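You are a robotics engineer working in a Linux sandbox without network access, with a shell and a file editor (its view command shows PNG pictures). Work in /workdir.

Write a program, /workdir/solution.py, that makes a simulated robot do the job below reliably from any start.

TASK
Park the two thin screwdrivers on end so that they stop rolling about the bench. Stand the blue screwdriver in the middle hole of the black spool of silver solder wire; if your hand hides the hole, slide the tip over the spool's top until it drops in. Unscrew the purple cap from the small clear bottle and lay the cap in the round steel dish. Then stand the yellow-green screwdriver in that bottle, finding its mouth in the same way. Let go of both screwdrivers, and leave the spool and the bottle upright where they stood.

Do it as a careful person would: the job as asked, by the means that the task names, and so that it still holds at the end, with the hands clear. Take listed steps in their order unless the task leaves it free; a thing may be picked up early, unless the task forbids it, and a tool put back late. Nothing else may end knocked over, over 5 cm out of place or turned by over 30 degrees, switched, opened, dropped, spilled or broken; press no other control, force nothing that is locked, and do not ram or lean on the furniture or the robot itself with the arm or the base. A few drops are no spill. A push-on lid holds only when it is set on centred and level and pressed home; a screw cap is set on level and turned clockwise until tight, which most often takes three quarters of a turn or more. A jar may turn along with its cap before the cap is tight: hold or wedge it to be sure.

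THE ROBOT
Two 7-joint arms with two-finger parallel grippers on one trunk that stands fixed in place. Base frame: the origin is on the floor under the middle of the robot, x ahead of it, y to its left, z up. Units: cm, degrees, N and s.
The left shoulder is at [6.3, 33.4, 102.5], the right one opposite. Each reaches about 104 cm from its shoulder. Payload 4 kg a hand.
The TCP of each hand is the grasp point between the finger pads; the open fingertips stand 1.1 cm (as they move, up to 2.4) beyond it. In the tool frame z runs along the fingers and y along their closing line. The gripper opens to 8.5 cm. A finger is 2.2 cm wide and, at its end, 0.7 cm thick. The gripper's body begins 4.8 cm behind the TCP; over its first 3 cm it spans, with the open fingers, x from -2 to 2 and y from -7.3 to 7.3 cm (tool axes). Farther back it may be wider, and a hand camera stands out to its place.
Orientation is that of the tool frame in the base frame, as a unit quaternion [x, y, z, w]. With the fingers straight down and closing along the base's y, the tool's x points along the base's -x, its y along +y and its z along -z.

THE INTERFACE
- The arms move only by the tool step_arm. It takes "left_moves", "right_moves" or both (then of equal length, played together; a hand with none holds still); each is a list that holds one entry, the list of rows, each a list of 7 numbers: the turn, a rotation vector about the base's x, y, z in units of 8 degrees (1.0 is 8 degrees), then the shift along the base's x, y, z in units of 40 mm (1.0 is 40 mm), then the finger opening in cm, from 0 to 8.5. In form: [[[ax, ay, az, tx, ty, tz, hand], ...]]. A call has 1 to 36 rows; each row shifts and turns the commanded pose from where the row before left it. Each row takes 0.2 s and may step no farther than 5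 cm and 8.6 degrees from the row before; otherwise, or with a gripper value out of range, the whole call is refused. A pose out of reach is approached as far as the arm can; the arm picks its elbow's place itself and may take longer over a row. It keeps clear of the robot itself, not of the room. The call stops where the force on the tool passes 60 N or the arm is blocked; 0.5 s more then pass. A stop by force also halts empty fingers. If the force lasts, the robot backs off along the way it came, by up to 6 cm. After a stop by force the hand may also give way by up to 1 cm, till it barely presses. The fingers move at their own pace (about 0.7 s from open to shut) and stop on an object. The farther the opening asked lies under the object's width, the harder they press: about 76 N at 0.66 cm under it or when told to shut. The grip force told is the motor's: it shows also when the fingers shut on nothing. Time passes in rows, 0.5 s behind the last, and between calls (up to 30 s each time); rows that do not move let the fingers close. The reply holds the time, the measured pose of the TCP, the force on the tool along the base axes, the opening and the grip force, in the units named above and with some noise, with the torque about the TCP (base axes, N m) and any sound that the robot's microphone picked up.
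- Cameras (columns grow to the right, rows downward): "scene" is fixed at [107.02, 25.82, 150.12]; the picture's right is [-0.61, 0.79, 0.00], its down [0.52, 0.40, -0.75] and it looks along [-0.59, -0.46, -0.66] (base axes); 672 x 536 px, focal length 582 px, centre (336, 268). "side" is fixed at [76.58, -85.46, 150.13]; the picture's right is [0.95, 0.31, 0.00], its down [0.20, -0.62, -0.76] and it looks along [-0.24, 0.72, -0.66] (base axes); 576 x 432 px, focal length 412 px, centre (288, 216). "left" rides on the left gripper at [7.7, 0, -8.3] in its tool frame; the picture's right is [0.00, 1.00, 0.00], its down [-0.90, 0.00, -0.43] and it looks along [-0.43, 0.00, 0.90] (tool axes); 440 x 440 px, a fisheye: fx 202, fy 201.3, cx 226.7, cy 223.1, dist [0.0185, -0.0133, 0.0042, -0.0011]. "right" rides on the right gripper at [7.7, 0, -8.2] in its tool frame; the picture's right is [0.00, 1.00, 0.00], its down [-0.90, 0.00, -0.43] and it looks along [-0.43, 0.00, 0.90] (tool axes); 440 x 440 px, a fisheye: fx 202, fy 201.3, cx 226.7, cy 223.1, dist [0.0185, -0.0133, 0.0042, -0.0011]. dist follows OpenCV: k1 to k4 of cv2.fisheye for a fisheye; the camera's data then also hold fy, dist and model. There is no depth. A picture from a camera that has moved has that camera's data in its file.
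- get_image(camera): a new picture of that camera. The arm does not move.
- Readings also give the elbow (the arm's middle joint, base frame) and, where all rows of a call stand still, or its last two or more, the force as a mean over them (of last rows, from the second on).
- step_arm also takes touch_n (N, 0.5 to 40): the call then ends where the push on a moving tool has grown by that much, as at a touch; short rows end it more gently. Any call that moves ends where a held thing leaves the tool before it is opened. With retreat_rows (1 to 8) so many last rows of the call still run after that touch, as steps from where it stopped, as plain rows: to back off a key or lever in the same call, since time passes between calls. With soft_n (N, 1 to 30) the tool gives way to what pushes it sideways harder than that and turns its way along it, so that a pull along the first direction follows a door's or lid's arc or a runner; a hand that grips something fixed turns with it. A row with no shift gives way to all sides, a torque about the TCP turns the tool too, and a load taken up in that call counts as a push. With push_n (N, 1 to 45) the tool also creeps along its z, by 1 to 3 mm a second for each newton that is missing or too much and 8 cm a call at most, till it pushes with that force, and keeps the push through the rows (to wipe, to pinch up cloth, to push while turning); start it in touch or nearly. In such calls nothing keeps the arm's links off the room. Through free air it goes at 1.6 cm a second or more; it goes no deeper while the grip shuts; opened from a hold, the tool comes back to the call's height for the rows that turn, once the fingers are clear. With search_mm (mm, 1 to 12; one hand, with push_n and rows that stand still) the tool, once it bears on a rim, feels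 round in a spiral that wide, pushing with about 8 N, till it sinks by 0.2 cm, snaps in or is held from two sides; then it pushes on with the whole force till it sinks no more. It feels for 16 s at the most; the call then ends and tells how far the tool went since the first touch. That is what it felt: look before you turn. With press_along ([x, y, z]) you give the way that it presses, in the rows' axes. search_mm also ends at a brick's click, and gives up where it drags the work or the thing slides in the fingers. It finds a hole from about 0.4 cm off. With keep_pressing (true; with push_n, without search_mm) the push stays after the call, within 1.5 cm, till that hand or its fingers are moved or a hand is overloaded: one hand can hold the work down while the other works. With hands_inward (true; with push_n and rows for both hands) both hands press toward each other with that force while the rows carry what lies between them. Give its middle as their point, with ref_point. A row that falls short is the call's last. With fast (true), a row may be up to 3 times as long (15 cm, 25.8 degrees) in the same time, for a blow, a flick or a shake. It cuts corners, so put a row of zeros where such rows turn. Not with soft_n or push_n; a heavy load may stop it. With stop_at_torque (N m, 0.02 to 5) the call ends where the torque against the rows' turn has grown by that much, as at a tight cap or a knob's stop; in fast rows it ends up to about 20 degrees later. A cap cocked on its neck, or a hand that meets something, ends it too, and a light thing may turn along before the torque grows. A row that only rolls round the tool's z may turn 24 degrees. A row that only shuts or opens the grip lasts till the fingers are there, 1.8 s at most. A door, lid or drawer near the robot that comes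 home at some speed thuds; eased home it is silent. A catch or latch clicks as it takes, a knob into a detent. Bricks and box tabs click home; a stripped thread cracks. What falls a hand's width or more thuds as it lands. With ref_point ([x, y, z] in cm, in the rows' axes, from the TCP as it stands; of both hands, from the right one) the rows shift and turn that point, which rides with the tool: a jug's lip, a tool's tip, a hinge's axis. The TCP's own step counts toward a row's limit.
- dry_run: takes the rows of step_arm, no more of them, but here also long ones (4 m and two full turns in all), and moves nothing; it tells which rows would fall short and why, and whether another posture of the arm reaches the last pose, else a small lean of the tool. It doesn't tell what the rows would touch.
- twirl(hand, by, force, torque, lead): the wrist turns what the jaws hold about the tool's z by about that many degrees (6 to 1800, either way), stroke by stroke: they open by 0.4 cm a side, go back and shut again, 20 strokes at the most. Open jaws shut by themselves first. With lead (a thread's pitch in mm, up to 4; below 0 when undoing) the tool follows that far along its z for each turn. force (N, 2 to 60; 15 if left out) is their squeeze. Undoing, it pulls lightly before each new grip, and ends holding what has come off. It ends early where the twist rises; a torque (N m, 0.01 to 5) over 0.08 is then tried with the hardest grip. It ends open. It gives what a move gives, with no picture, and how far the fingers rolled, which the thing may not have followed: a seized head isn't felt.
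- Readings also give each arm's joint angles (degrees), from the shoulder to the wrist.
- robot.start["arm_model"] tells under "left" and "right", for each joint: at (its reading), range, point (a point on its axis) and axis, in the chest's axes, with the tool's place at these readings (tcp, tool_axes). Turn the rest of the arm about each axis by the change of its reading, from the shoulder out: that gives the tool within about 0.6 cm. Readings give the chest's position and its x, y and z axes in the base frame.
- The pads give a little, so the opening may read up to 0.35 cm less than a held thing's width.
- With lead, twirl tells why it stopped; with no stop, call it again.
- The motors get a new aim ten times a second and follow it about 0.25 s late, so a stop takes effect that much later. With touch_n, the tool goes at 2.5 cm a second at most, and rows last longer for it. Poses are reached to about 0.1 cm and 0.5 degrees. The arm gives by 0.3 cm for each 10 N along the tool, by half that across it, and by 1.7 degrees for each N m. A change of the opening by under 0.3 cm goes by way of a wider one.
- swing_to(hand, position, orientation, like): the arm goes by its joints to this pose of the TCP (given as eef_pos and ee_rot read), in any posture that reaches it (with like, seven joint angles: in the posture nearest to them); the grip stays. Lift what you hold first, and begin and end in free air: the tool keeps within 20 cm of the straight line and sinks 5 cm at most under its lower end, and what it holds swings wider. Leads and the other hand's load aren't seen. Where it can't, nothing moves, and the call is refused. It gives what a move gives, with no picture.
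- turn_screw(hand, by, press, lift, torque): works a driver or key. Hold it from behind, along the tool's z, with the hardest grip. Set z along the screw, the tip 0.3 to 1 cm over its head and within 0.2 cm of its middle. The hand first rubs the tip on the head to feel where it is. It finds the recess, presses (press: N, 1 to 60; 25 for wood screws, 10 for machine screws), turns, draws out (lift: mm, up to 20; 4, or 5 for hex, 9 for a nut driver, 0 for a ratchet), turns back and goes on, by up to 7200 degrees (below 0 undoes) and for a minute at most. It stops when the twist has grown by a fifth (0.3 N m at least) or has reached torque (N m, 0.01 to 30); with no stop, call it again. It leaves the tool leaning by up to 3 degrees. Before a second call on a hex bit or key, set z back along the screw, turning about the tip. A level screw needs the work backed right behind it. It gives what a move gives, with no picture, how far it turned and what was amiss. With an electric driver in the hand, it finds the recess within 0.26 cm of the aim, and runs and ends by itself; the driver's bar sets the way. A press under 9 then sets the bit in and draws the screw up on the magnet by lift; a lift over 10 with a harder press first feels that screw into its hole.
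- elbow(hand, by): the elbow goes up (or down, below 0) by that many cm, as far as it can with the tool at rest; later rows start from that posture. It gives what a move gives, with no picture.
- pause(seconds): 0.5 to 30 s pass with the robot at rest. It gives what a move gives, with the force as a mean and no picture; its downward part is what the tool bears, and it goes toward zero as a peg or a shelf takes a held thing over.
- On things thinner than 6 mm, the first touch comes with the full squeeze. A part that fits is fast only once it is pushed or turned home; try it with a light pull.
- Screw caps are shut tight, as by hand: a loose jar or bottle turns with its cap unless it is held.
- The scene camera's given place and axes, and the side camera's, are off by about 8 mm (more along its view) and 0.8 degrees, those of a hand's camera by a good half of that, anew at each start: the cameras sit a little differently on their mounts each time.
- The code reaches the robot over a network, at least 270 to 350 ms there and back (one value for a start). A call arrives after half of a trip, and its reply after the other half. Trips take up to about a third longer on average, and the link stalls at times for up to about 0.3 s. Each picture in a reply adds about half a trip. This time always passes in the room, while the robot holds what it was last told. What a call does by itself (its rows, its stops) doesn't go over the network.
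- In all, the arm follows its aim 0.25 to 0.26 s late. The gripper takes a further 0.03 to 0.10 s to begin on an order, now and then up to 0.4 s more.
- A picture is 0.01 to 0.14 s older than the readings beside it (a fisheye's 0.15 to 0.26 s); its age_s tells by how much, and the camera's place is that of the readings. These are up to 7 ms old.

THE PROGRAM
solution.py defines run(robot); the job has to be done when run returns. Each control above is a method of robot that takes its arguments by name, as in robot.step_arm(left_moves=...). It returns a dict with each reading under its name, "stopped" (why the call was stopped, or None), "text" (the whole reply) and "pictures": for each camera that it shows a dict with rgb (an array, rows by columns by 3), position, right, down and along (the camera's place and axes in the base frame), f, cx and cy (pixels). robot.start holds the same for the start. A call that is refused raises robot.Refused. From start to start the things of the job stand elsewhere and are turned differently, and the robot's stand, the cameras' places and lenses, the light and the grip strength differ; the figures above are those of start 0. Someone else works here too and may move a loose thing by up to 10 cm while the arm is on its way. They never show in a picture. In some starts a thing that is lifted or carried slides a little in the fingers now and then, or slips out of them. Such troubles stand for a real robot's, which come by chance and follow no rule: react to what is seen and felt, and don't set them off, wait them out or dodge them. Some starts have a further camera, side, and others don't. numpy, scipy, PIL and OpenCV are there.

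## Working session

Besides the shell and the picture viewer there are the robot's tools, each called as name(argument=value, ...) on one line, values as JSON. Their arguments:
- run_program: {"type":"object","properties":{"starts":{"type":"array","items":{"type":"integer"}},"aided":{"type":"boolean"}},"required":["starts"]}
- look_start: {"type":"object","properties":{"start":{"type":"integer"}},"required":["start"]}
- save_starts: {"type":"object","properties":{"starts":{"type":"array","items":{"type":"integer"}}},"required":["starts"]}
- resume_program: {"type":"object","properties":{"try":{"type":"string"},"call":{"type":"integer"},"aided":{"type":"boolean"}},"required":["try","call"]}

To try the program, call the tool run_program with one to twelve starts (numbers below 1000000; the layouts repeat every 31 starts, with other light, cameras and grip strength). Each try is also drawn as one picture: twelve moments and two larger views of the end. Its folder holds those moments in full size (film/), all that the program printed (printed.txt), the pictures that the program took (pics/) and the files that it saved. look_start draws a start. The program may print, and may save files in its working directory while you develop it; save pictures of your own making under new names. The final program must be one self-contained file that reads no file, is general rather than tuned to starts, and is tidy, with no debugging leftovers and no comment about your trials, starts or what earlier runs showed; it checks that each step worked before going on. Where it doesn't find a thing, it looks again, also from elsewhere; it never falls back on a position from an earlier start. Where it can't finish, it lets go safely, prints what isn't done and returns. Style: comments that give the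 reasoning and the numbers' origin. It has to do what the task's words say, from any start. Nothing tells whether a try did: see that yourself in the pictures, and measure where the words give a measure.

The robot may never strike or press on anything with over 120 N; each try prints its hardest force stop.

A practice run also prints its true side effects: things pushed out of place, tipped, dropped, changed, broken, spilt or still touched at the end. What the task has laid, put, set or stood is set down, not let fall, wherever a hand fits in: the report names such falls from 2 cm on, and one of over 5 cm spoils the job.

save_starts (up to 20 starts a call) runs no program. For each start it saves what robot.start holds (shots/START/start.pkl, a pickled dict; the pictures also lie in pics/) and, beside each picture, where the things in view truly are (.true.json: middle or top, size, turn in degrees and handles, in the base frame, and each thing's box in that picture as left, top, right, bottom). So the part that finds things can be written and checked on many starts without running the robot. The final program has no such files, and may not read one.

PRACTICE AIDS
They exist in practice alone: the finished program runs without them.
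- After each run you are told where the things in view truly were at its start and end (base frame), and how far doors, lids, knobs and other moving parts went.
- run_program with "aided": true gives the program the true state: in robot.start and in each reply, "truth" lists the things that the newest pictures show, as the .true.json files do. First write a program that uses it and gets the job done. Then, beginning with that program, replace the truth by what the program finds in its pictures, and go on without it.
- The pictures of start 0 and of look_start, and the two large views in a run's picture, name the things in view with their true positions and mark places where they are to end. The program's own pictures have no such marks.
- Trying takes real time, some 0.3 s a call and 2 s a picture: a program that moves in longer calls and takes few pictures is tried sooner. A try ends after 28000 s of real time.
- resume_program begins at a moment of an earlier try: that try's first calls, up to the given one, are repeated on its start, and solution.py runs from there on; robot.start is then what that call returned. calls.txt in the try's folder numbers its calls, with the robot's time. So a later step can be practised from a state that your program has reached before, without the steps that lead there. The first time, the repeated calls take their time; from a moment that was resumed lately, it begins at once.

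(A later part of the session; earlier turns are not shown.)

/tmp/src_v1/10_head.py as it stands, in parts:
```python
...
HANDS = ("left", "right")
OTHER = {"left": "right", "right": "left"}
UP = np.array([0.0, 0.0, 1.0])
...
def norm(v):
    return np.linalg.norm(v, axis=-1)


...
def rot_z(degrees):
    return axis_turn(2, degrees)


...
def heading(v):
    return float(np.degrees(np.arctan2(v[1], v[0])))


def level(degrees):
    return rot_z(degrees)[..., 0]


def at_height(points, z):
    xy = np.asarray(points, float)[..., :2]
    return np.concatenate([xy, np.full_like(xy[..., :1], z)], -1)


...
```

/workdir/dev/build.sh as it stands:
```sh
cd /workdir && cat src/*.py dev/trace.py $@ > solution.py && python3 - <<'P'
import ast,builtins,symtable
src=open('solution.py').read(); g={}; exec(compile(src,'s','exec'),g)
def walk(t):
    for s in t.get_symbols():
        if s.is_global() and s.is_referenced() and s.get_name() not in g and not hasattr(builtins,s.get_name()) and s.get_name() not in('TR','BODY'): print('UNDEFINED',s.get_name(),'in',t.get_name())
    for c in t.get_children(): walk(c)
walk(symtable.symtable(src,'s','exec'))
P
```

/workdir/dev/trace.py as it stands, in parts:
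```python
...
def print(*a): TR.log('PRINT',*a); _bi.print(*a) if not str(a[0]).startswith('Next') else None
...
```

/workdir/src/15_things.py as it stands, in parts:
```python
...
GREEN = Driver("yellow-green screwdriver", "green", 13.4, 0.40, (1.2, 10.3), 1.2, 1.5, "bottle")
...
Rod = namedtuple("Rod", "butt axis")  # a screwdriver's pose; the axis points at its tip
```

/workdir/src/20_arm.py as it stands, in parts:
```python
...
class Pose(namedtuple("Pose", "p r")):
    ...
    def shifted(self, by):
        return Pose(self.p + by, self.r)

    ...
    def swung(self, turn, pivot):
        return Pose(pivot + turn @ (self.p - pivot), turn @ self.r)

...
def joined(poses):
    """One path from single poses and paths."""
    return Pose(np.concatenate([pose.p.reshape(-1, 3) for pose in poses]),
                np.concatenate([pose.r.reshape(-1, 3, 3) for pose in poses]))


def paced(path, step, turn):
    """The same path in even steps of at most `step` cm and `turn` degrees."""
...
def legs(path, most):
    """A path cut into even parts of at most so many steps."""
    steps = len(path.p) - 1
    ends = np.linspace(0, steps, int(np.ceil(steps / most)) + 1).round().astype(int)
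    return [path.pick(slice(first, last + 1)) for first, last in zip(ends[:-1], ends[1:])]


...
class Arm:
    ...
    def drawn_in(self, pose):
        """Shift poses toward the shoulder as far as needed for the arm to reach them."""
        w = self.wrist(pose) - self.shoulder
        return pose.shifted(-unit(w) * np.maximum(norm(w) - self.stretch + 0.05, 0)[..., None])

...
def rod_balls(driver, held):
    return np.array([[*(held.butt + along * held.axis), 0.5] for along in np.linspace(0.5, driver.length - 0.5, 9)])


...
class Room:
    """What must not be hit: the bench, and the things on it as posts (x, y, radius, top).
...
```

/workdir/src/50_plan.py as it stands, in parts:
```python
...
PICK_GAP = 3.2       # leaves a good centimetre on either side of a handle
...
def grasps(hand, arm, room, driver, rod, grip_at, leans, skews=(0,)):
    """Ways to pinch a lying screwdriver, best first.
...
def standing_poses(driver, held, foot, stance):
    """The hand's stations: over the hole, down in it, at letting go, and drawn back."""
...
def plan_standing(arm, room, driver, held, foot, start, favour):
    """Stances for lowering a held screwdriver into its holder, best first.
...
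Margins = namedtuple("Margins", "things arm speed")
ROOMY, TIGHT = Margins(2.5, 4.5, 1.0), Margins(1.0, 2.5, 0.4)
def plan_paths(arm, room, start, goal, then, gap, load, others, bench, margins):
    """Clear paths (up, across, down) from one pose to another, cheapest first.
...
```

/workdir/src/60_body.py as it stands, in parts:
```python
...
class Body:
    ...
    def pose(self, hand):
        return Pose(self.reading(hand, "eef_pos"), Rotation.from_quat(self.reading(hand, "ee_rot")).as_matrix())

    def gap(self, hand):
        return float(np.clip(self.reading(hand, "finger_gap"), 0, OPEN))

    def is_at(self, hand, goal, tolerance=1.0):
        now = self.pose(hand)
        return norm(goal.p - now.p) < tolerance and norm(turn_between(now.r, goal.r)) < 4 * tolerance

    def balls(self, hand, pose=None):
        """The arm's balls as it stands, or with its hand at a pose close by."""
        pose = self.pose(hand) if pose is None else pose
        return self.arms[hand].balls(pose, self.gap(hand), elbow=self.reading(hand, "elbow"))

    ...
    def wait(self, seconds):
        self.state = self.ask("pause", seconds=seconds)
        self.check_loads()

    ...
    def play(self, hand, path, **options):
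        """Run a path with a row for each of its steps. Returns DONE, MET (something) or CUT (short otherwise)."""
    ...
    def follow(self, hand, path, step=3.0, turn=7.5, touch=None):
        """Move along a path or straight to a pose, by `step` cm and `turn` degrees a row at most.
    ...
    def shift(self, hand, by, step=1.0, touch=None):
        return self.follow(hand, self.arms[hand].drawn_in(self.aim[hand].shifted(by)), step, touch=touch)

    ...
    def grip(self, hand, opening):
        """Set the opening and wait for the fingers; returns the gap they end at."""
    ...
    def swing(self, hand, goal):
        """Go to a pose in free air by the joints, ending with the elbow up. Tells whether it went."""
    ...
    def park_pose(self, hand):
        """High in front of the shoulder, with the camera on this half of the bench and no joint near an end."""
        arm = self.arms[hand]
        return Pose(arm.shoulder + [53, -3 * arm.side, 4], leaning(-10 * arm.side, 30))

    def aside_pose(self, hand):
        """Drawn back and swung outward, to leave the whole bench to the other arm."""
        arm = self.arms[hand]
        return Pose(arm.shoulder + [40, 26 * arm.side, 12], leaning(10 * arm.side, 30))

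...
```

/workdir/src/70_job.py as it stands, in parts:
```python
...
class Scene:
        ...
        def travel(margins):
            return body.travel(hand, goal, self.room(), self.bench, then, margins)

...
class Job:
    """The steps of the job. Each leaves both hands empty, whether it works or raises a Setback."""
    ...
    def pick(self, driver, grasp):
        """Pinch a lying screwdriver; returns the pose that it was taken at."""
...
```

View /tmp/a.png

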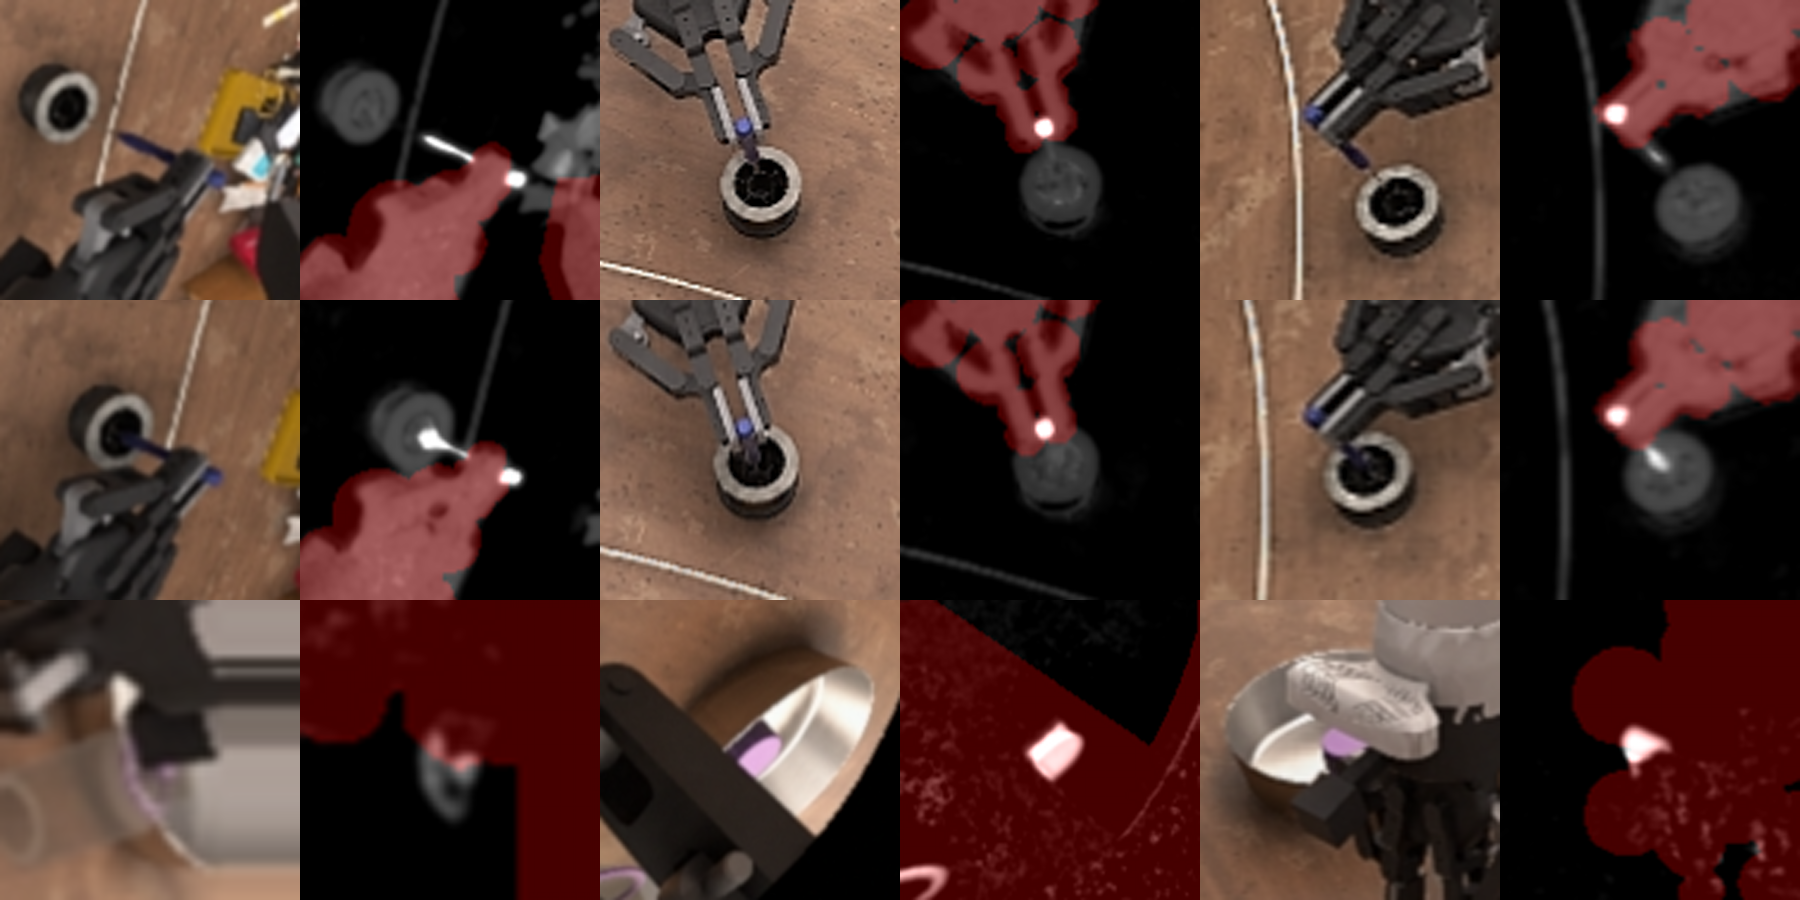

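```bash
cd /workdir && for r in 014_start39 014_start70 014_start101 015_start39 015_start70; do echo $r; sed 's/ roll 0 ease 0.08//; s/touch.*grip//' runs/$r/exp.txt | cut -c1-110; done
```

```text
014_start39
lean 0 op 0:  58.3 gaps 0.74 0.74 0.74 off [-0.05 -0.01 -0.01] slide [0.02 0.01 0.03]
lean 20 op 0:  47.4 gaps 0.79 0.79 0.00 off [-0.08 -0.04 -0.04] slide [-5.3   0.43  7.76]
lean 0 op 0.35:  47.0 gaps 0.79 0.79 0.74 off [ 0.09 -0.05  0.02] slide [-0.25  0.09 -0.07]
lean 20 op 0.35:  50.8 gaps 0.77 0.77 0.77 off [-0.02 -0.   -0.  ] slide [-0.01 -0.03  0.11]
lean 0 op 0.5:  13.1 gaps 0.80 0.80 0.80 off [-0.04 -0.01  0.07] slide [ 0.    0.03 -0.03]
lean 20 op 0.5:  15.1 gaps 0.78 0.78 0.78 off [-0.1  -0.02  0.07] slide [ 0.02 -0.01 -0.02]
lean 0 op 0.62:  7.9 gaps 0.81 0.81 0.81 off [-0.08  0.03  0.03] slide [ 0.06 -0.06 -0.02]
lean 20 op 0.62:  45.9 gaps 0.79 0.79 0.79 off [-0.06 -0.01 -0.02] slide [ 0.06 -0.02  0.06]
lean 0 op 0:  47.2 gaps 0.81 0.01 0.01 off [-0.23 -0.1   3.02] slide [-0.08  0.02  5.93]
lean 20 op 0:  58.4 gaps 0.77 0.77 0.77 off [0.03 0.01 0.07] slide [ 0.08 -0.02 -0.04]
lean 0 op 0.35:  0.1 gaps 0.82 0.29 0.29 off [-0.04  0.08  3.02] slide [-0.04 -0.04  6.05]
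lean 20 op 0.35:  50.3 gaps 0.73 0.73 0.73 off [0.02 0.04 0.06] slide [-0.01 -0.03 -0.01]
lean 0 op 0.5:  13.9 gaps 0.81 0.81 0.81 off [0.02 0.01 0.1 ] slide [ 0.01  0.   -0.06]
lean 20 op 0.5:  14.1 gaps 0.75 0.75 0.75 off [0.09 0.02 0.08] slide [-0.04  0.   -0.03]
lean 0 op 0.62:  8.0 gaps 0.78 0.78 0.78 off [ 0.14 -0.02  0.08] slide [ 0.    0.06 -0.02]
lean 20 op 0.62:  45.4 gaps 0.75 0.75 0.75 off [0.09 0.02 0.14] slide [-0.03  0.03 -0.01]
lean 0 op 0:  58.9 gaps 0.80 0.80 0.80 off [0.05 0.01 0.1 ] slide [ 0.07 -0.07 -0.  ]
lean 20 op 0:  59.2 gaps 0.76 0.76 0.76 off [0.06 0.04 0.11] slide [ 0.03 -0.   -0.  ]
lean 0 op 0.35:  24.2 gaps 0.77 0.77 0.77 off [-0.    0.05  0.03] slide [ 0.02  0.   -0.01]
lean 20 op 0.35:  49.4 gaps 0.75 0.75 0.75 off [0.05 0.   0.05] slide [-0.05 -0.    0.06]
lean 0 op 0.5:  13.9 gaps 0.80 0.80 0.80 off [0.12 0.05 0.06] slide [-0.03 -0.02 -0.01]
lean 20 op 0.5:  13.9 gaps 0.77 0.77 0.77 off [0.04 0.01 0.09] slide [ 0.    0.02 -0.02]
lean 0 op 0.62:  0.1 gaps 0.79 0.66 0.66 off [-0.04  0.66  2.92] slide [-0.1  -0.05  5.96]
lean 20 op 0.62:  45.6 gaps 0.75 0.75 0.75 off [0.04 0.08 0.12] slide [ 0.02 -0.05 -0.07]
014_start70
lean 0 op 0:  58.4 gaps 0.79 0.79 0.79 off [ 0.01 -0.02  0.02] slide [-0.08  0.05 -0.06]
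lean 20 op 0:  47.8 gaps 0.77 0.06 0.06 off [-1.03  0.07  2.77] slide [-2.15  0.04  5.58]
lean 0 op 0.35:  48.6 gaps 0.76 0.76 0.76 off [-0.16 -0.02  0.05] slide [-0.07  0.06  0.07]
lean 20 op 0.35:  50.4 gaps 0.74 0.74 0.74 off [ 0.    0.04 -0.03] slide [-0.18  0.01  0.33]
lean 0 op 0.5:  12.3 gaps 0.80 0.80 0.77 off [-0.11 -0.01 -0.02] slide [-0.21  0.04  0.34]
lean 20 op 0.5:  46.4 gaps 0.77 0.77 0.77 off [-0.11 -0.06  0.14] slide [-0.05  0.03  0.03]
lean 0 op 0.62:  42.9 gaps 0.80 0.80 0.80 off [-0.09 -0.    0.01] slide [ 0.05 -0.05 -0.03]
lean 20 op 0.62:  9.8 gaps 0.76 0.76 0.76 off [-0.04 -0.07  0.02] slide [ 0.06  0.09 -0.01]
lean 0 op 0:  58.2 gaps 0.83 0.83 0.83 off [-0.09  0.04 -0.04] slide [ 0.07 -0.06  0.01]
lean 20 op 0:  47.6 gaps 0.78 0.78 0.00 off [-0.06 -0.02 -0.  ] slide [-4.28 -0.25  7.99]
lean 0 op 0.35:  0.1 gaps 0.81 0.31 0.31 off [-0.1   0.36  2.91] slide [-0.04 -0.11  5.95]
20 0 no grasp
lean 0 op 0.5:  15.9 gaps 0.82 0.82 0.82 off [ 0.08  0.04 -0.04] slide [-0.01 -0.08  0.01]
lean 20 op 0.5:  14.0 gaps 0.77 0.77 0.77 off [0.03 0.04 0.02] slide [-0.3  -0.03  0.62]
lean 0 op 0.62:  0.1 gaps 0.81 0.81 0.61 off [ 0.05 -0.03 -0.05] slide [-1.05  0.9   9.02]
20 0 no grasp
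lean 0 op 0:  46.0 gaps 0.81 0.00 0.00 off [-0.13  0.02  3.01] slide [-0.07  0.04  6.06]
20 0 no grasp
lean 0 op 0.35:  0.1 gaps 0.79 0.79 0.43 off [-0.11 -0.03 -0.01] slide [-1.48  2.17  9.  ]
20 0 no grasp
lean 0 op 0.5:  12.5 gaps 0.81 0.81 0.81 off [ 0.04  0.01 -0.54] slide [-0.06 -0.04 -0.02]
lean 20 op 0.5:  15.4 gaps 0.75 0.75 0.75 off [-0.03  0.05  0.  ] slide [-0.05  0.    0.02]
lean 0 op 0.62:  8.5 gaps 0.79 0.79 0.79 off [-0.    0.03  0.  ] slide [ 0.02 -0.07  0.  ]
lean 20 op 0.62:  45.0 gaps 0.77 0.77 0.77 off [-0.01  0.03  0.04] slide [-0.01 -0.02 -0.09]
014_start101
lean 0 op 0:  67.7 gaps 0.79 0.79 0.79 off [-0.02 -0.04 -0.07] slide [-0.04  0.06  0.08]
lean 20 op 0:  67.1 gaps 0.77 0.77 0.77 off [-0.07 -0.03 -0.02] slide [-0.03  0.06  0.05]
lean 0 op 0.35:  53.1 gaps 0.81 0.81 0.81 off [-0.05 -0.04  0.03] slide [ 0.04  0.01 -0.1 ]
lean 20 op 0.35:  58.7 gaps 0.76 0.76 0.76 off [ 0.   -0.03  0.04] slide [-0.02 -0.    0.  ]
lean 0 op 0.5:  55.5 gaps 0.79 0.79 0.79 off [-0.04 -0.02  0.02] slide [ 0.1  -0.04 -0.02]
lean 20 op 0.5:  53.9 gaps 0.75 0.75 0.75 off [ 0.05 -0.    0.03] slide [-0.26  0.1   0.29]
lean 0 op 0.62:  50.1 gaps 0.81 0.77 0.77 off [-0.18  0.04  0.02] slide [-0.16 -0.08 -0.02]
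lean 20 op 0.62:  52.2 gaps 0.77 0.77 0.77 off [-0.03 -0.03 -0.02] slide [-0.15 -0.01  0.22]
lean 0 op 0:  67.4 gaps 0.80 0.80 0.80 off [-0.11  0.05 -0.02] slide [ 0.01 -0.08  0.02]
lean 20 op 0:  67.4 gaps 0.76 0.76 0.76 off [ 0.04  0.02 -0.02] slide [-0.02 -0.   -0.03]
lean 0 op 0.35:  57.6 gaps 0.75 0.75 0.82 off [-0.06 -0.02 -0.04] slide [-0.03  0.04  0.05]
lean 20 op 0.35:  59.7 gaps 0.75 0.75 0.75 off [-0.17 -0.02 -0.1 ] slide [-0.55  0.03  0.84]
lean 0 op 0.5:  55.7 gaps 0.82 0.82 0.76 off [-0.02 -0.01 -0.03] slide [-0.15  0.04  0.02]
lean 20 op 0.5:  55.9 gaps 0.75 0.75 0.75 off [0.02 0.01 0.02] slide [-0.05 -0.03 -0.02]
lean 0 op 0.62:  0.2 gaps 0.77 0.77 0.56 off [-0.06  0.   -0.07] slide [-0.52  0.13  9.01]
lean 20 op 0.62:  51.4 gaps 0.77 0.77 0.77 off [0.   0.02 0.02] slide [ 0.05 -0.04  0.02]
lean 0 op 0:  68.0 gaps 0.80 0.80 0.80 off [ 0.01 -0.01 -0.03] slide [ 0.02 -0.    0.  ]
lean 20 op 0:  67.8 gaps 0.76 0.76 0.76 off [ 0.06 -0.02 -0.05] slide [-0.08 -0.03  0.01]
lean 0 op 0.35:  0.1 gaps 0.82 0.40 0.40 off [-0.1   0.82  3.  ] slide [0.02 0.06 6.06]
lean 20 op 0.35:  56.5 gaps 0.77 0.77 0.77 off [ 0.02 -0.05  0.03] slide [0.05 0.06 0.06]
lean 0 op 0.5:  0.0 gaps 0.80 0.80 0.36 off [0.05 0.07 0.  ] slide [-2.53 -0.03  8.92]
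lean 20 op 0.5:  53.1 gaps 0.77 0.77 0.77 off [-0.09  0.05  0.02] slide [-0.05 -0.02  0.25]
lean 0 op 0.62:  51.3 gaps 0.80 0.80 0.76 off [-0.05 -0.05 -0.01] slide [-0.12  0.02 -0.01]
lean 20 op 0.62:  0.1 gaps 0.76 0.76 0.55 off [-0.01  0.    0.05] slide [-3.08  0.37  8.22]
015_start39
lean 0 op 0:  58.5 gaps 0.95 0.95 0.95 off [-0.04  0.05 -0.02] slide [-0.17 -0.1  -0.02]
lean 0 op 0:  58.3 gaps 0.94 0.94 0.94 off [-0.01  0.   -0.01] slide [-0.18 -0.02  0.04]
lean 0 op 0:  58.6 gaps 0.97 0.97 0.97 off [ 0.02 -0.04 -0.03] slide [-0.21  0.05  0.07]
lean 0 op 0:  59.0 gaps 0.97 0.97 0.97 off [ 0.07 -0.04  0.03] slide [ 0.05  0.07 -0.01]
lean 0 op 0:  59.0 gaps 0.94 0.94 0.94 off [ 0.06  0.04 -0.03] slide [-0.04 -0.02  0.04]
lean 0 op 0:  58.6 gaps 0.98 0.96 0.96 off [ 0.09 -0.01  0.06] slide [-0.06  0.05  0.01]
lean 0 op 0:  58.8 gaps 0.92 0.92 0.92 off [ 0.11 -0.   -0.02] slide [-0.02 -0.03  0.04]
lean 0 op 0:  58.1 gaps 0.96 0.96 0.96 off [0.   0.02 0.02] slide [-0.13 -0.04 -0.06]
lean 0 op 0:  58.5 gaps 0.93 0.93 0.93 off [ 0.06 -0.04 -0.01] slide [ 0.02  0.01 -0.03]
lean 0 op 0:  59.2 gaps 0.97 0.97 0.97 off [-0.01 -0.03  0.08] slide [-0.    0.06 -0.03]
lean 0 op 0:  58.4 gaps 0.97 0.97 0.97 off [0.06 0.04 0.03] slide [ 0.01 -0.07  0.  ]
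lean 0 op 0:  58.3 gaps 0.95 0.95 0.95 off [ 0.08 -0.03 -0.02] slide [-0.11  0.04  0.01]
lean 0 op 0:  58.3 gaps 0.96 0.96 0.96 off [ 0.12 -0.05  0.  ] slide [0.03 0.07 0.01]
lean 0 op 0:  58.5 gaps 0.97 0.97 0.97 off [ 0.07 -0.02 -0.02] slide [0.01 0.   0.07]
lean 0 op 0:  59.1 gaps 0.96 0.96 0.96 off [ 0.1   0.03 -0.  ] slide [ 0.02 -0.02 -0.01]
lean 0 op 0:  58.9 gaps 0.98 0.98 0.98 off [ 0.1   0.02 -0.01] slide [ 0.01 -0.02  0.01]
015_start70
lean 0 op 0:  58.6 gaps 0.97 0.97 0.97 off [-0.02  0.04  0.05] slide [-0.31  0.01 -0.12]
lean 0 op 0:  59.0 gaps 0.97 0.97 0.97 off [-0.03 -0.03 -0.02] slide [-0.01  0.05 -0.02]
lean 0 op 0:  59.0 gaps 0.98 0.98 0.98 off [-0.09  0.   -0.04] slide [-0.06 -0.01  0.01]
lean 0 op 0:  58.4 gaps 0.95 0.95 0.95 off [ 0.05 -0.01  0.05] slide [-0.13 -0.01  0.01]
lean 0 op 0:  58.8 gaps 0.95 0.95 0.95 off [-0.06 -0.01  0.  ] slide [-0.1   0.02 -0.05]
lean 0 op 0:  58.3 gaps 0.94 0.94 0.94 off [-0.01 -0.04 -0.02] slide [-0.14  0.04  0.05]
lean 0 op 0:  58.4 gaps 0.97 0.97 0.97 off [ 0.08 -0.02  0.01] slide [0.02 0.01 0.03]
lean 0 op 0:  58.7 gaps 0.98 0.98 0.98 off [ 0.11 -0.06  0.08] slide [ 0.03  0.08 -0.08]
lean 0 op 0:  58.6 gaps 0.98 0.98 0.98 off [ 0.03 -0.02  0.04] slide [-0.18  0.03 -0.02]
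lean 0 op 0:  58.9 gaps 0.95 0.95 0.95 off [ 0.08 -0.02  0.03] slide [0.03 0.05 0.03]
lean 0 op 0:  58.7 gaps 0.95 0.95 0.95 off [ 0.11 -0.05  0.03] slide [-0.06  0.05 -0.1 ]
lean 0 op 0:  58.3 gaps 0.94 0.94 0.94 off [ 0.1  -0.02  0.05] slide [-0.1   0.04 -0.06]
lean 0 op 0:  58.6 gaps 0.96 0.96 0.96 off [-0.02 -0.06  0.06] slide [ 0.    0.05 -0.02]
lean 0 op 0:  58.8 gaps 0.99 0.99 0.99 off [ 0.16  0.05 -0.05] slide [-0.   -0.07  0.05]
lean 0 op 0:  58.9 gaps 0.97 0.97 0.97 off [0.22 0.04 0.  ] slide [-0.02  0.02 -0.01]
lean 0 op 0:  58.7 gaps 0.95 0.95 0.95 off [ 0.12 -0.05 -0.07] slide [-0.23  0.06  0.1 ]
```

```bash
cd /workdir && cat > dev/exp4.py <<'P'

def _run(robot):
    job=Job(robot); b=job.body; out=open('exp.txt','w')
    for h in HANDS: b.swing(h,b.park_pose(h))
    robot.get_image(camera='scene')
    D=GREEN; name='green screwdriver'
    T=lambda n:np.array(TR.truth[n]['centre'],float)
    room=Room(78.0,{'bottle':at_height(T('small clear bottle'),78),'spool':at_height(T('solder spool'),78),'dish':at_height(T('steel parts dish'),78)})
    class B:
        def holds(s,p,m): return p[...,0]>55
    home=None; lost=0
    for lean in [10,20,30]*5:
        try:
            t=TR.truth[name]; ax=level(t['yaw']-90)
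            if home is not None and abs(t['tilt'])>100: ax=-ax
            if home is not None and ax@home.axis<0: ax=-ax
            rod=Rod(at_height(t['centre'],78.4)-ax*D.length/2,ax); home=home or rod
            c=[(g,s[0]) for h in HANDS for g in grasps(h,b.arms[h],room,D,rod,D.grip_at,[lean])[:2] for s in [plan_standing(b.arms[h],room,D,g.rod,room.things['bottle'],g.pose,None)] if s]
            if not c: _bi.print(lean,'no grasp',file=out); continue
            g,st=max(c,key=lambda x:x[0].score+x[1].score); h=g.hand; o=OTHER[h]; b.grip(h,PICK_GAP)
            if not b.is_at(o,b.aside_pose(o)): b.travel(o,b.aside_pose(o),room)
            if not b.travel(h,b.arms[h].drawn_in(g.pose.shifted(3*UP)),room,margins=Margins(1,2.5,1)): _bi.print(lean,'no way',file=out); continue
            b.follow(h,g.pose.shifted(.4*UP),.6); b.follow(h,g.pose.shifted(-.6*UP),.07,touch=2.5)
            b.shift(h,.1*UP); b.grip(h,1.4); gap=b.grip(h,0); P=b.aim[h]
            loc=lambda:(T(name)-b.pose(h).p)@b.pose(h).r
            l0=loc(); line=f'lean {lean} roll {np.degrees(np.arcsin(g.pose.r[2,1])):.0f} gap {gap:.2f}:'
            hover=standing_poses(D,g.rod,room.things['bottle'],st).hover
            up=b.arms[h].drawn_in(P.shifted(3*UP))
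            way=plan_paths(b.arms[h],room,up,hover,[],.8,rod_balls(D,g.rod),b.balls(o),B(),TIGHT)[0]
            back=way.pick(slice(None,None,-1)); hi=b.arms[h].drawn_in(hover.shifted(9*UP))
            seq=[paced(joined([P,up]),.7,5)]+[paced(l,2,6) for l in legs(way,10)]+[paced(joined([hover,hi,hover]),2,6)]*3+[paced(l,2,6) for l in legs(back,10)]
            for l in seq:
                b.play(h,paced(joined([b.aim[h],l]),2 if l is not seq[0] else .7,6)); l1=loc(); d=l1-l0; l0=l1
                inc=np.degrees(np.arcsin(-(b.pose(h).r@g.rod.axis)[2]))
                line+=f' {inc:.0f}'
                if b.gap(h)<.4: line+=' LOST'; lost+=1; break
                if norm(d)>.2 or abs(b.gap(h)-gap)>.025: line+=f'({d@g.rod.axis:.1f},{d@np.cross(g.rod.axis,[0,1,0]):.1f},g{b.gap(h):.2f})'; gap=b.gap(h)
            else:
                b.play(h,paced(joined([b.aim[h],P.shifted(.1*UP+home.butt-rod.butt).swung(rot_z(heading(home.axis)-heading(ax)),home.butt)]),.5,6))
                b.grip(h,1.3); b.grip(h,3.2); b.shift(h,3*UP)
            b.wait(1.0); b.grip(h,3.3)
            _bi.print(line,file=out,flush=True)
        except (Setback,IndexError) as e: _bi.print('setback',e,file=out,flush=True)
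    _bi.print('lost',lost)
P
sh dev/build.sh dev/exp4.py; grep -c "lay_down" runs/016_*/trace.txt | tr '\n' ' '
```

```text
runs/016_start39/trace.txt:0 runs/016_start40/trace.txt:1 runs/016_start41/trace.txt:0 runs/016_start42/trace.txt:1 runs/016_start43/trace.txt:2 runs/016_start44/trace.txt:0 runs/016_start45/trace.txt:0 runs/016_start46/trace.txt:1 runs/016_start47/trace.txt:2 runs/016_start48/trace.txt:0 runs/016_start49/trace.txt:0 runs/016_start50/trace.txt:1 
```

run_program(starts=[35,41,43,44,45,48], aided=true)

```text
start 35: the program ran to its end; ended at 20 s after 5 calls; force stops 0; side effects: none; picture: runs/017_start35/film.png
truly, at the start (base frame, cm): blue screwdriver middle [57.2, -23.3, 78.5], turned -60.0 degrees; solder spool middle [62.6, -1.5, 79.4], turned 49.0 degrees; small clear bottle middle [72.0, -28.4, 83.6], turned 78.0 degrees; steel parts dish middle [68.2, -41.5, 80.1], turned -94.0 degrees; green screwdriver middle [69.7, -18.2, 78.4], turned -60.0 degrees; lid middle [72.0, -28.4, 88.6], turned 78.0 degrees
truly, at the end (base frame, cm): blue screwdriver middle [57.2, -23.3, 78.5], turned -60.0 degrees; solder spool middle [62.6, -1.5, 79.4], turned 49.0 degrees; small clear bottle middle [72.0, -28.4, 83.6], turned 78.0 degrees; steel parts dish middle [68.2, -41.5, 80.1], turned -94.0 degrees; green screwdriver middle [69.7, -18.2, 78.4], turned -60.0 degrees; lid middle [72.0, -28.4, 88.6], turned 78.0 degrees; charging cable middle [88.6, 30.6, 78.2]
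lost 0
calls 5 pics 5 cpu 0

start 41: the program ran to its end; ended at 713 s after 360 calls; force stops 0; side effects: none; picture: runs/017_start41/film.png
truly, at the start (base frame, cm): blue screwdriver middle [65.5, 11.1, 78.5], turned 28.0 degrees; solder spool middle [80.0, 5.9, 79.4], turned 168.0 degrees; small clear bottle middle [66.5, -21.6, 83.6], turned 45.0 degrees; steel parts dish middle [69.2, -35.9, 80.1], turned -91.0 degrees; green screwdriver middle [77.7, -8.7, 78.4], turned 117.0 degrees; lid middle [66.5, -21.6, 88.6], turned 45.0 degrees
truly, at the end (base frame, cm): blue screwdriver middle [65.5, 11.1, 78.5], turned 28.0 degrees; solder spool middle [80.0, 5.9, 79.4], turned 168.0 degrees; small clear bottle middle [66.5, -21.6, 83.6], turned 45.0 degrees; steel parts dish middle [69.2, -35.9, 80.1], turned -91.0 degrees; green screwdriver middle [77.7, -8.5, 78.4], turned -147.0 degrees; lid middle [66.5, -21.6, 88.6], turned 45.0 degrees; tape scrap middle [107.6, 3.2, 78.1], turned -175.0 degrees; charging cable middle [93.6, 25.6, 78.2]; usb plug middle [106.1, -20.0, 79.1], turned -90.0 degrees; yellow parts tray middle [107.4, 12.7, 79.0], turned -94.0 degrees; short old battery middle [108.3, 11.7, 79.5], turned -88.0 degrees; spares case middle [110.0, 8.0, 80.7], turned -107.0 degrees; rubber band middle [107.1, 15.5, 80.9], turned -62.0 degrees; empty pouch middle [112.2, 3.1, 79.5], turned -77.0 degrees; thin old battery middle [109.9, 11.3, 81.3], turned -128.0 degrees; charger switch middle [109.7, -20.0, 82.0], turned to -9.0 degrees (shut -9.0, open 9.0)
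truly, parts that move: charger switch turns from -9 (shut) to 9 (open) degrees: -9 at the start, -9 to -9 on the way, -9 at the end
lost 7
calls 360 pics 5 cpu 3

start 43: the program ran to its end; ended at 798 s after 371 calls; force stops 0; side effects: none; picture: runs/017_start43/film.png
truly, at the start (base frame, cm): blue screwdriver middle [69.1, 18.9, 78.5], turned -44.0 degrees; solder spool middle [80.2, 7.2, 79.4], turned 36.0 degrees; small clear bottle middle [59.7, -39.5, 83.6], turned 107.0 degrees; steel parts dish middle [74.2, -44.4, 80.1], turned -25.0 degrees; green screwdriver middle [76.6, -26.4, 78.4], turned 27.0 degrees; lid middle [59.7, -39.5, 88.6], turned 107.0 degrees
truly, at the end (base frame, cm): blue screwdriver middle [69.1, 18.9, 78.5], turned -44.0 degrees; solder spool middle [80.2, 7.2, 79.4], turned 36.0 degrees; small clear bottle middle [59.7, -39.5, 83.6], turned 107.0 degrees; steel parts dish middle [74.2, -44.4, 80.1], turned -25.0 degrees; green screwdriver middle [76.6, -26.4, 78.4], turned 27.0 degrees; lid middle [59.7, -39.5, 88.6], turned 107.0 degrees; usb plug middle [106.1, -25.0, 79.1], turned -90.0 degrees; charger switch middle [109.8, -25.0, 82.0], turned to -9.0 degrees (shut -9.0, open 9.0); bench charger middle [112.1, -25.0, 79.8], turned -90.0 degrees; tape scrap middle [107.6, -1.7, 78.1], turned -175.0 degrees; customer's board middle [110.0, -39.0, 78.1], turned -90.0 degrees; empty pouch middle [112.2, -1.9, 79.5], turned -77.0 degrees; spares case middle [110.0, 3.0, 80.7], turned -107.0 degrees; usb plug middle [89.6, 56.6, 110.0], turned 108.0 degrees; flex cable middle [112.7, -0.4, 80.1], turned -64.0 degrees; short old battery middle [108.3, 6.7, 79.5], turned -88.0 degrees
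truly, parts that move: charger switch turns from -9 (shut) to 9 (open) degrees: -9 at the start, -9 to -9 on the way, -9 at the end; top bench drawer unit drawer slides from 0 (shut) to 273 (open) mm: 0 at the start, 0 to 0 on the way, 0 at the end
lost 0
calls 371 pics 5 cpu 3

start 44: the program ran to its end; ended at 660 s after 335 calls; force stops 0; side effects: none; picture: runs/017_start44/film.png
truly, at the start (base frame, cm): blue screwdriver middle [63.8, 2.1, 78.5], turned 110.0 degrees; solder spool middle [74.1, 1.0, 79.4], turned -74.0 degrees; small clear bottle middle [77.4, -19.2, 83.6], turned 12.0 degrees; steel parts dish middle [77.1, -37.2, 80.1], turned -150.0 degrees; green screwdriver middle [66.5, -18.7, 78.4], turned -170.0 degrees
truly, at the end (base frame, cm): blue screwdriver middle [63.8, 2.1, 78.5], turned 110.0 degrees; solder spool middle [74.1, 1.0, 79.4], turned -74.0 degrees; small clear bottle middle [77.4, -19.2, 83.6], turned 12.0 degrees; steel parts dish middle [77.1, -37.2, 80.1], turned -150.0 degrees; green screwdriver middle [66.5, -18.7, 78.4], turned -170.0 degrees; lid middle [77.4, -19.2, 88.6], turned 12.0 degrees; usb plug middle [106.1, -20.0, 79.1], turned -90.0 degrees; charger switch middle [109.8, -20.0, 82.0], turned to -9.0 degrees (shut -9.0, open 9.0); top bench drawer unit drawer middle [72.2, -37.0, 42.1], slid to 0.0 (shut 0.0, open 27.3); usb plug middle [89.6, 61.6, 110.0], turned 108.0 degrees; customer's board middle [110.0, -34.0, 78.1], turned -90.0 degrees; thick usb cable middle [89.9, 61.0, 121.7]
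truly, parts that move: charger switch turns from -9 (shut) to 9 (open) degrees: -9 at the start, -9 to -9 on the way, -9 at the end; top bench drawer unit drawer slides from 0 (shut) to 273 (open) mm: 0 at the start, 0 to 0 on the way, 0 at the end
lost 3
calls 335 pics 5 cpu 3

start 45: the program ran to its end; ended at 479 s after 253 calls; force stops 0; side effects: none; picture: runs/017_start45/film.png
truly, at the start (base frame, cm): blue screwdriver middle [55.7, -21.2, 78.5], turned -126.0 degrees; solder spool middle [64.2, 21.1, 79.4], turned -102.0 degrees; small clear bottle middle [74.2, -30.0, 83.6], turned 97.0 degrees; steel parts dish middle [71.3, -46.1, 80.1], turned -68.0 degrees; green screwdriver middle [66.6, -5.1, 78.4], turned 45.0 degrees
truly, at the end (base frame, cm): blue screwdriver middle [55.7, -21.2, 78.5], turned -126.0 degrees; solder spool middle [64.2, 21.1, 79.4], turned -102.0 degrees; small clear bottle middle [74.2, -30.0, 83.6], turned 97.0 degrees; steel parts dish middle [71.3, -46.1, 80.1], turned -68.0 degrees; green screwdriver middle [59.4, 4.5, 78.4], turned 112.0 degrees; lid middle [74.2, -30.0, 88.6], turned 97.0 degrees; charging cable middle [88.6, 30.6, 78.2]
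truly, parts that move: charger switch turns from -9 (shut) to 9 (open) degrees: -9 at the start, -9 to -9 on the way, -9 at the end
lost 13
calls 253 pics 5 cpu 2

start 48: the program ran to its end; ended at 343 s after 199 calls; force stops 0; side effects: none; picture: runs/017_start48/film.png
truly, at the start (base frame, cm): blue screwdriver middle [79.0, -20.9, 78.5], turned 46.0 degrees; solder spool middle [67.9, 9.8, 79.4], turned 5.0 degrees; small clear bottle middle [60.7, -4.9, 83.6], turned -131.0 degrees; steel parts dish middle [79.4, -44.0, 80.1], turned 18.0 degrees; green screwdriver middle [68.1, -15.8, 78.4], turned 159.0 degrees; lid middle [60.7, -4.9, 88.6], turned -131.0 degrees
truly, at the end (base frame, cm): blue screwdriver middle [79.0, -20.9, 78.5], turned 46.0 degrees; solder spool middle [67.9, 9.8, 79.4], turned 5.0 degrees; small clear bottle middle [60.7, -4.9, 83.6], turned -131.0 degrees; steel parts dish middle [79.4, -44.0, 80.1], turned 18.0 degrees; green screwdriver middle [68.2, -16.7, 78.4], turned 72.0 degrees; lid middle [60.7, -4.9, 88.6], turned -131.0 degrees; usb plug middle [106.1, -20.0, 79.1], turned -90.0 degrees
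truly, parts that move: charger switch turns from -9 (shut) to 9 (open) degrees: -9 at the start, -9 to -9 on the way, -9 at the end; top bench drawer unit drawer slides from 0 (shut) to 273 (open) mm: 0 at the start, 0 to 0 on the way, 0 at the end
lost 14
calls 199 pics 5 cpu 3
```

```bash
cd /workdir; for r in runs/017_*; do echo $r; cut -c1-170 $r/exp.txt; done
```

```text
runs/017_start35
10 no grasp
20 no grasp
30 no grasp
10 no grasp
20 no grasp
30 no grasp
10 no grasp
20 no grasp
30 no grasp
10 no grasp
20 no grasp
30 no grasp
10 no grasp
20 no grasp
30 no grasp
runs/017_start41
lean 10 roll 0 gap 0.76: -0 10 34 61 90 90 90 90 61 34 10 0
lean 20 roll 0 gap 0.77: -0 11 34 61 90 90 90 90 61 34 11 0
lean 30 roll 8 gap 0.73: 0 16 50 90 90 90 90 50 16 0
lean 10 roll 0 gap 0.80: 0 11 34 61 89 90 90 90 61 34 11 0
lean 20 roll 0 gap 0.76: 0 11 34 61 90 90 90 90 61 34 10 -0
lean 30 roll 8 gap 0.75: 0 16 50 90 90 90 90 50 16 -0
lean 10 roll 0 gap 0.74: 0 11 34 61 90 90 90 90 61 34 10(-0.0,-0.0,g0.80) -0
lean 20 roll 0 gap 0.75: -0 11 34 61 90 90 90 90 61 34 11 0
lean 30 roll 8 gap 0.00: -0 LOST
lean 10 roll 8 gap 0.00: 0 LOST
lean 20 roll 0 gap 0.00: -0 LOST
lean 30 roll 0 gap 0.00: 0 LOST
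lean 10 roll 8 gap 0.00: -0 LOST
lean 20 roll 0 gap 0.00: 0 LOST
lean 30 roll 0 gap 0.00: 0 LOST
runs/017_start43
lean 10 roll 0 gap 0.75: 0 7 50 90 90 90 90 50 8 0
lean 20 roll 0 gap 0.77: 0 7 50 90 90 90 90 50 7 0
lean 30 roll 0 gap 0.76: -0 11 47 90 90 90 90 47 11 0
lean 10 roll 0 gap 0.74: -0 8 50 90 90 90 90 50 8 -0
lean 20 roll 0 gap 0.76: -0 7 50 90 90 90 90 50 7 0
lean 30 roll 0 gap 0.78: 0 11 47 90 90 90 90 47 11 -0
lean 10 roll 0 gap 0.82: 0 7 50 90 90 90 90 50 7 0
lean 20 roll 0 gap 0.74: 0 8 50 90 90 90 90 50 7 -0
lean 30 roll 0 gap 0.74: 0 11 47 90 90 90 90 47 11 0
lean 10 roll 0 gap 0.76: -0 8 50 90 90 90 90 50 7 -0
lean 20 roll 0 gap 0.76: 0 8 50 90 90 90 90 50 7 -0
lean 30 roll 0 gap 0.76: -0 11 47 90 90 90 90 47 11 -0
lean 10 roll 0 gap 0.79: 0 7 50 90 90 90 90 50 7 -0
lean 20 roll 0 gap 0.74: -0 7 50 90 90 90 90 50 8 -0
lean 30 roll 0 gap 0.77: 0 10 47 90 90 90 90 47 11 -0
runs/017_start44
lean 10 roll 0 gap 0.76: 0 9 47 90 90 90 90 47 9 -0(-0.6,0.9,g0.76)
lean 20 roll 0 gap 0.77: 0 9 47 90 90 90 90 47 9 0
lean 30 roll 0 gap 0.76: -0 9 47 90 90 90 90 47(-0.1,0.2,g0.76) 9 -0
lean 10 roll 0 gap 0.81: 0 LOST
lean 20 roll 0 gap 0.76: -0 9 47 90 90 90 90 47 9(-0.1,0.3,g0.76) 0(-0.1,0.2,g0.76)
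lean 30 roll 0 gap 0.74: 0 9 47 90 90 90 90 47 9 -0
lean 10 roll 0 gap 0.76: -0 9 47 90 90 90 90 47 9 0
lean 20 roll 0 gap 0.76: 0 9 47 90 90 90 90 47 9 -0
lean 30 roll 0 gap 0.76: -0 9 47 90 90 90 90 47 9(-0.1,0.4,g0.76) 0
lean 10 roll 0 gap 0.80: -0 9 47 90 90 90 90(-0.1,0.0,g0.74) 47 9 0
lean 20 roll 0 gap 0.77: 0 LOST
lean 30 roll 0 gap 0.77: -0(-0.2,0.8,g0.77) 9 47 90 90 90 90 47 9 0
lean 10 roll 0 gap 0.75: 0 9 47 90 90 90 90(-0.1,0.1,g0.75) 47 9 0(-0.1,0.4,g0.75)
lean 20 roll 0 gap 0.76: 0 0 LOST
lean 30 roll 0 gap 0.76: 0 9 47(-0.1,0.5,g0.76) 90 90 90 90 47 9 -0
runs/017_start45
lean 10 roll -0 gap 0.00: 0 LOST
lean 20 roll 0 gap 0.75: -0 -0 24 LOST
lean 30 roll 0 gap 0.75: 0 2 28 60 90 90 90 90 60 28 2 -0
lean 10 roll -0 gap 0.76: -0 0 LOST
lean 20 roll 0 gap 0.75: -0 10 43 LOST
lean 30 roll -0 gap 0.74: 0 3 22 53(-0.2,-0.2,g0.74) 90 90 90 90 54 23 3 -0
lean 10 roll -0 gap 0.75: 0 11 47 LOST
lean 20 roll 0 gap 0.00: -0 LOST
lean 30 roll 0 gap 0.01: 0 LOST
lean 10 roll 0 gap 0.00: -0 LOST
lean 20 roll 0 gap 0.01: -0 LOST
lean 30 roll 0 gap 0.00: -0 LOST
lean 10 roll 0 gap 0.00: -0 LOST
lean 20 roll 0 gap 0.00: -0 LOST
lean 30 roll 0 gap 0.00: -0 LOST
runs/017_start48
lean 10 roll 0 gap 0.77: -0 -0(-0.3,0.5,g0.77) 24 56 90 90 90 90 56 23 0 0
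lean 20 roll 0 gap 0.76: 0 LOST
lean 30 roll 0 gap 0.78: 0 -0 LOST
lean 10 roll 0 gap 0.00: 0 LOST
lean 20 roll 0 gap 0.01: 0 LOST
lean 30 roll -8 gap 0.00: -0 LOST
lean 10 roll 0 gap 0.00: 0 LOST
lean 20 roll 0 gap 0.00: 0 LOST
lean 30 roll -8 gap 0.02: -0 LOST
lean 10 roll 0 gap 0.01: -0 LOST
lean 20 roll 0 gap 0.00: 0 LOST
lean 30 roll -8 gap 0.00: 0 LOST
lean 10 roll 0 gap 0.00: 0 LOST
lean 20 roll 0 gap 0.01: -0 LOST
lean 30 roll -8 gap 0.01: 0 LOST
```

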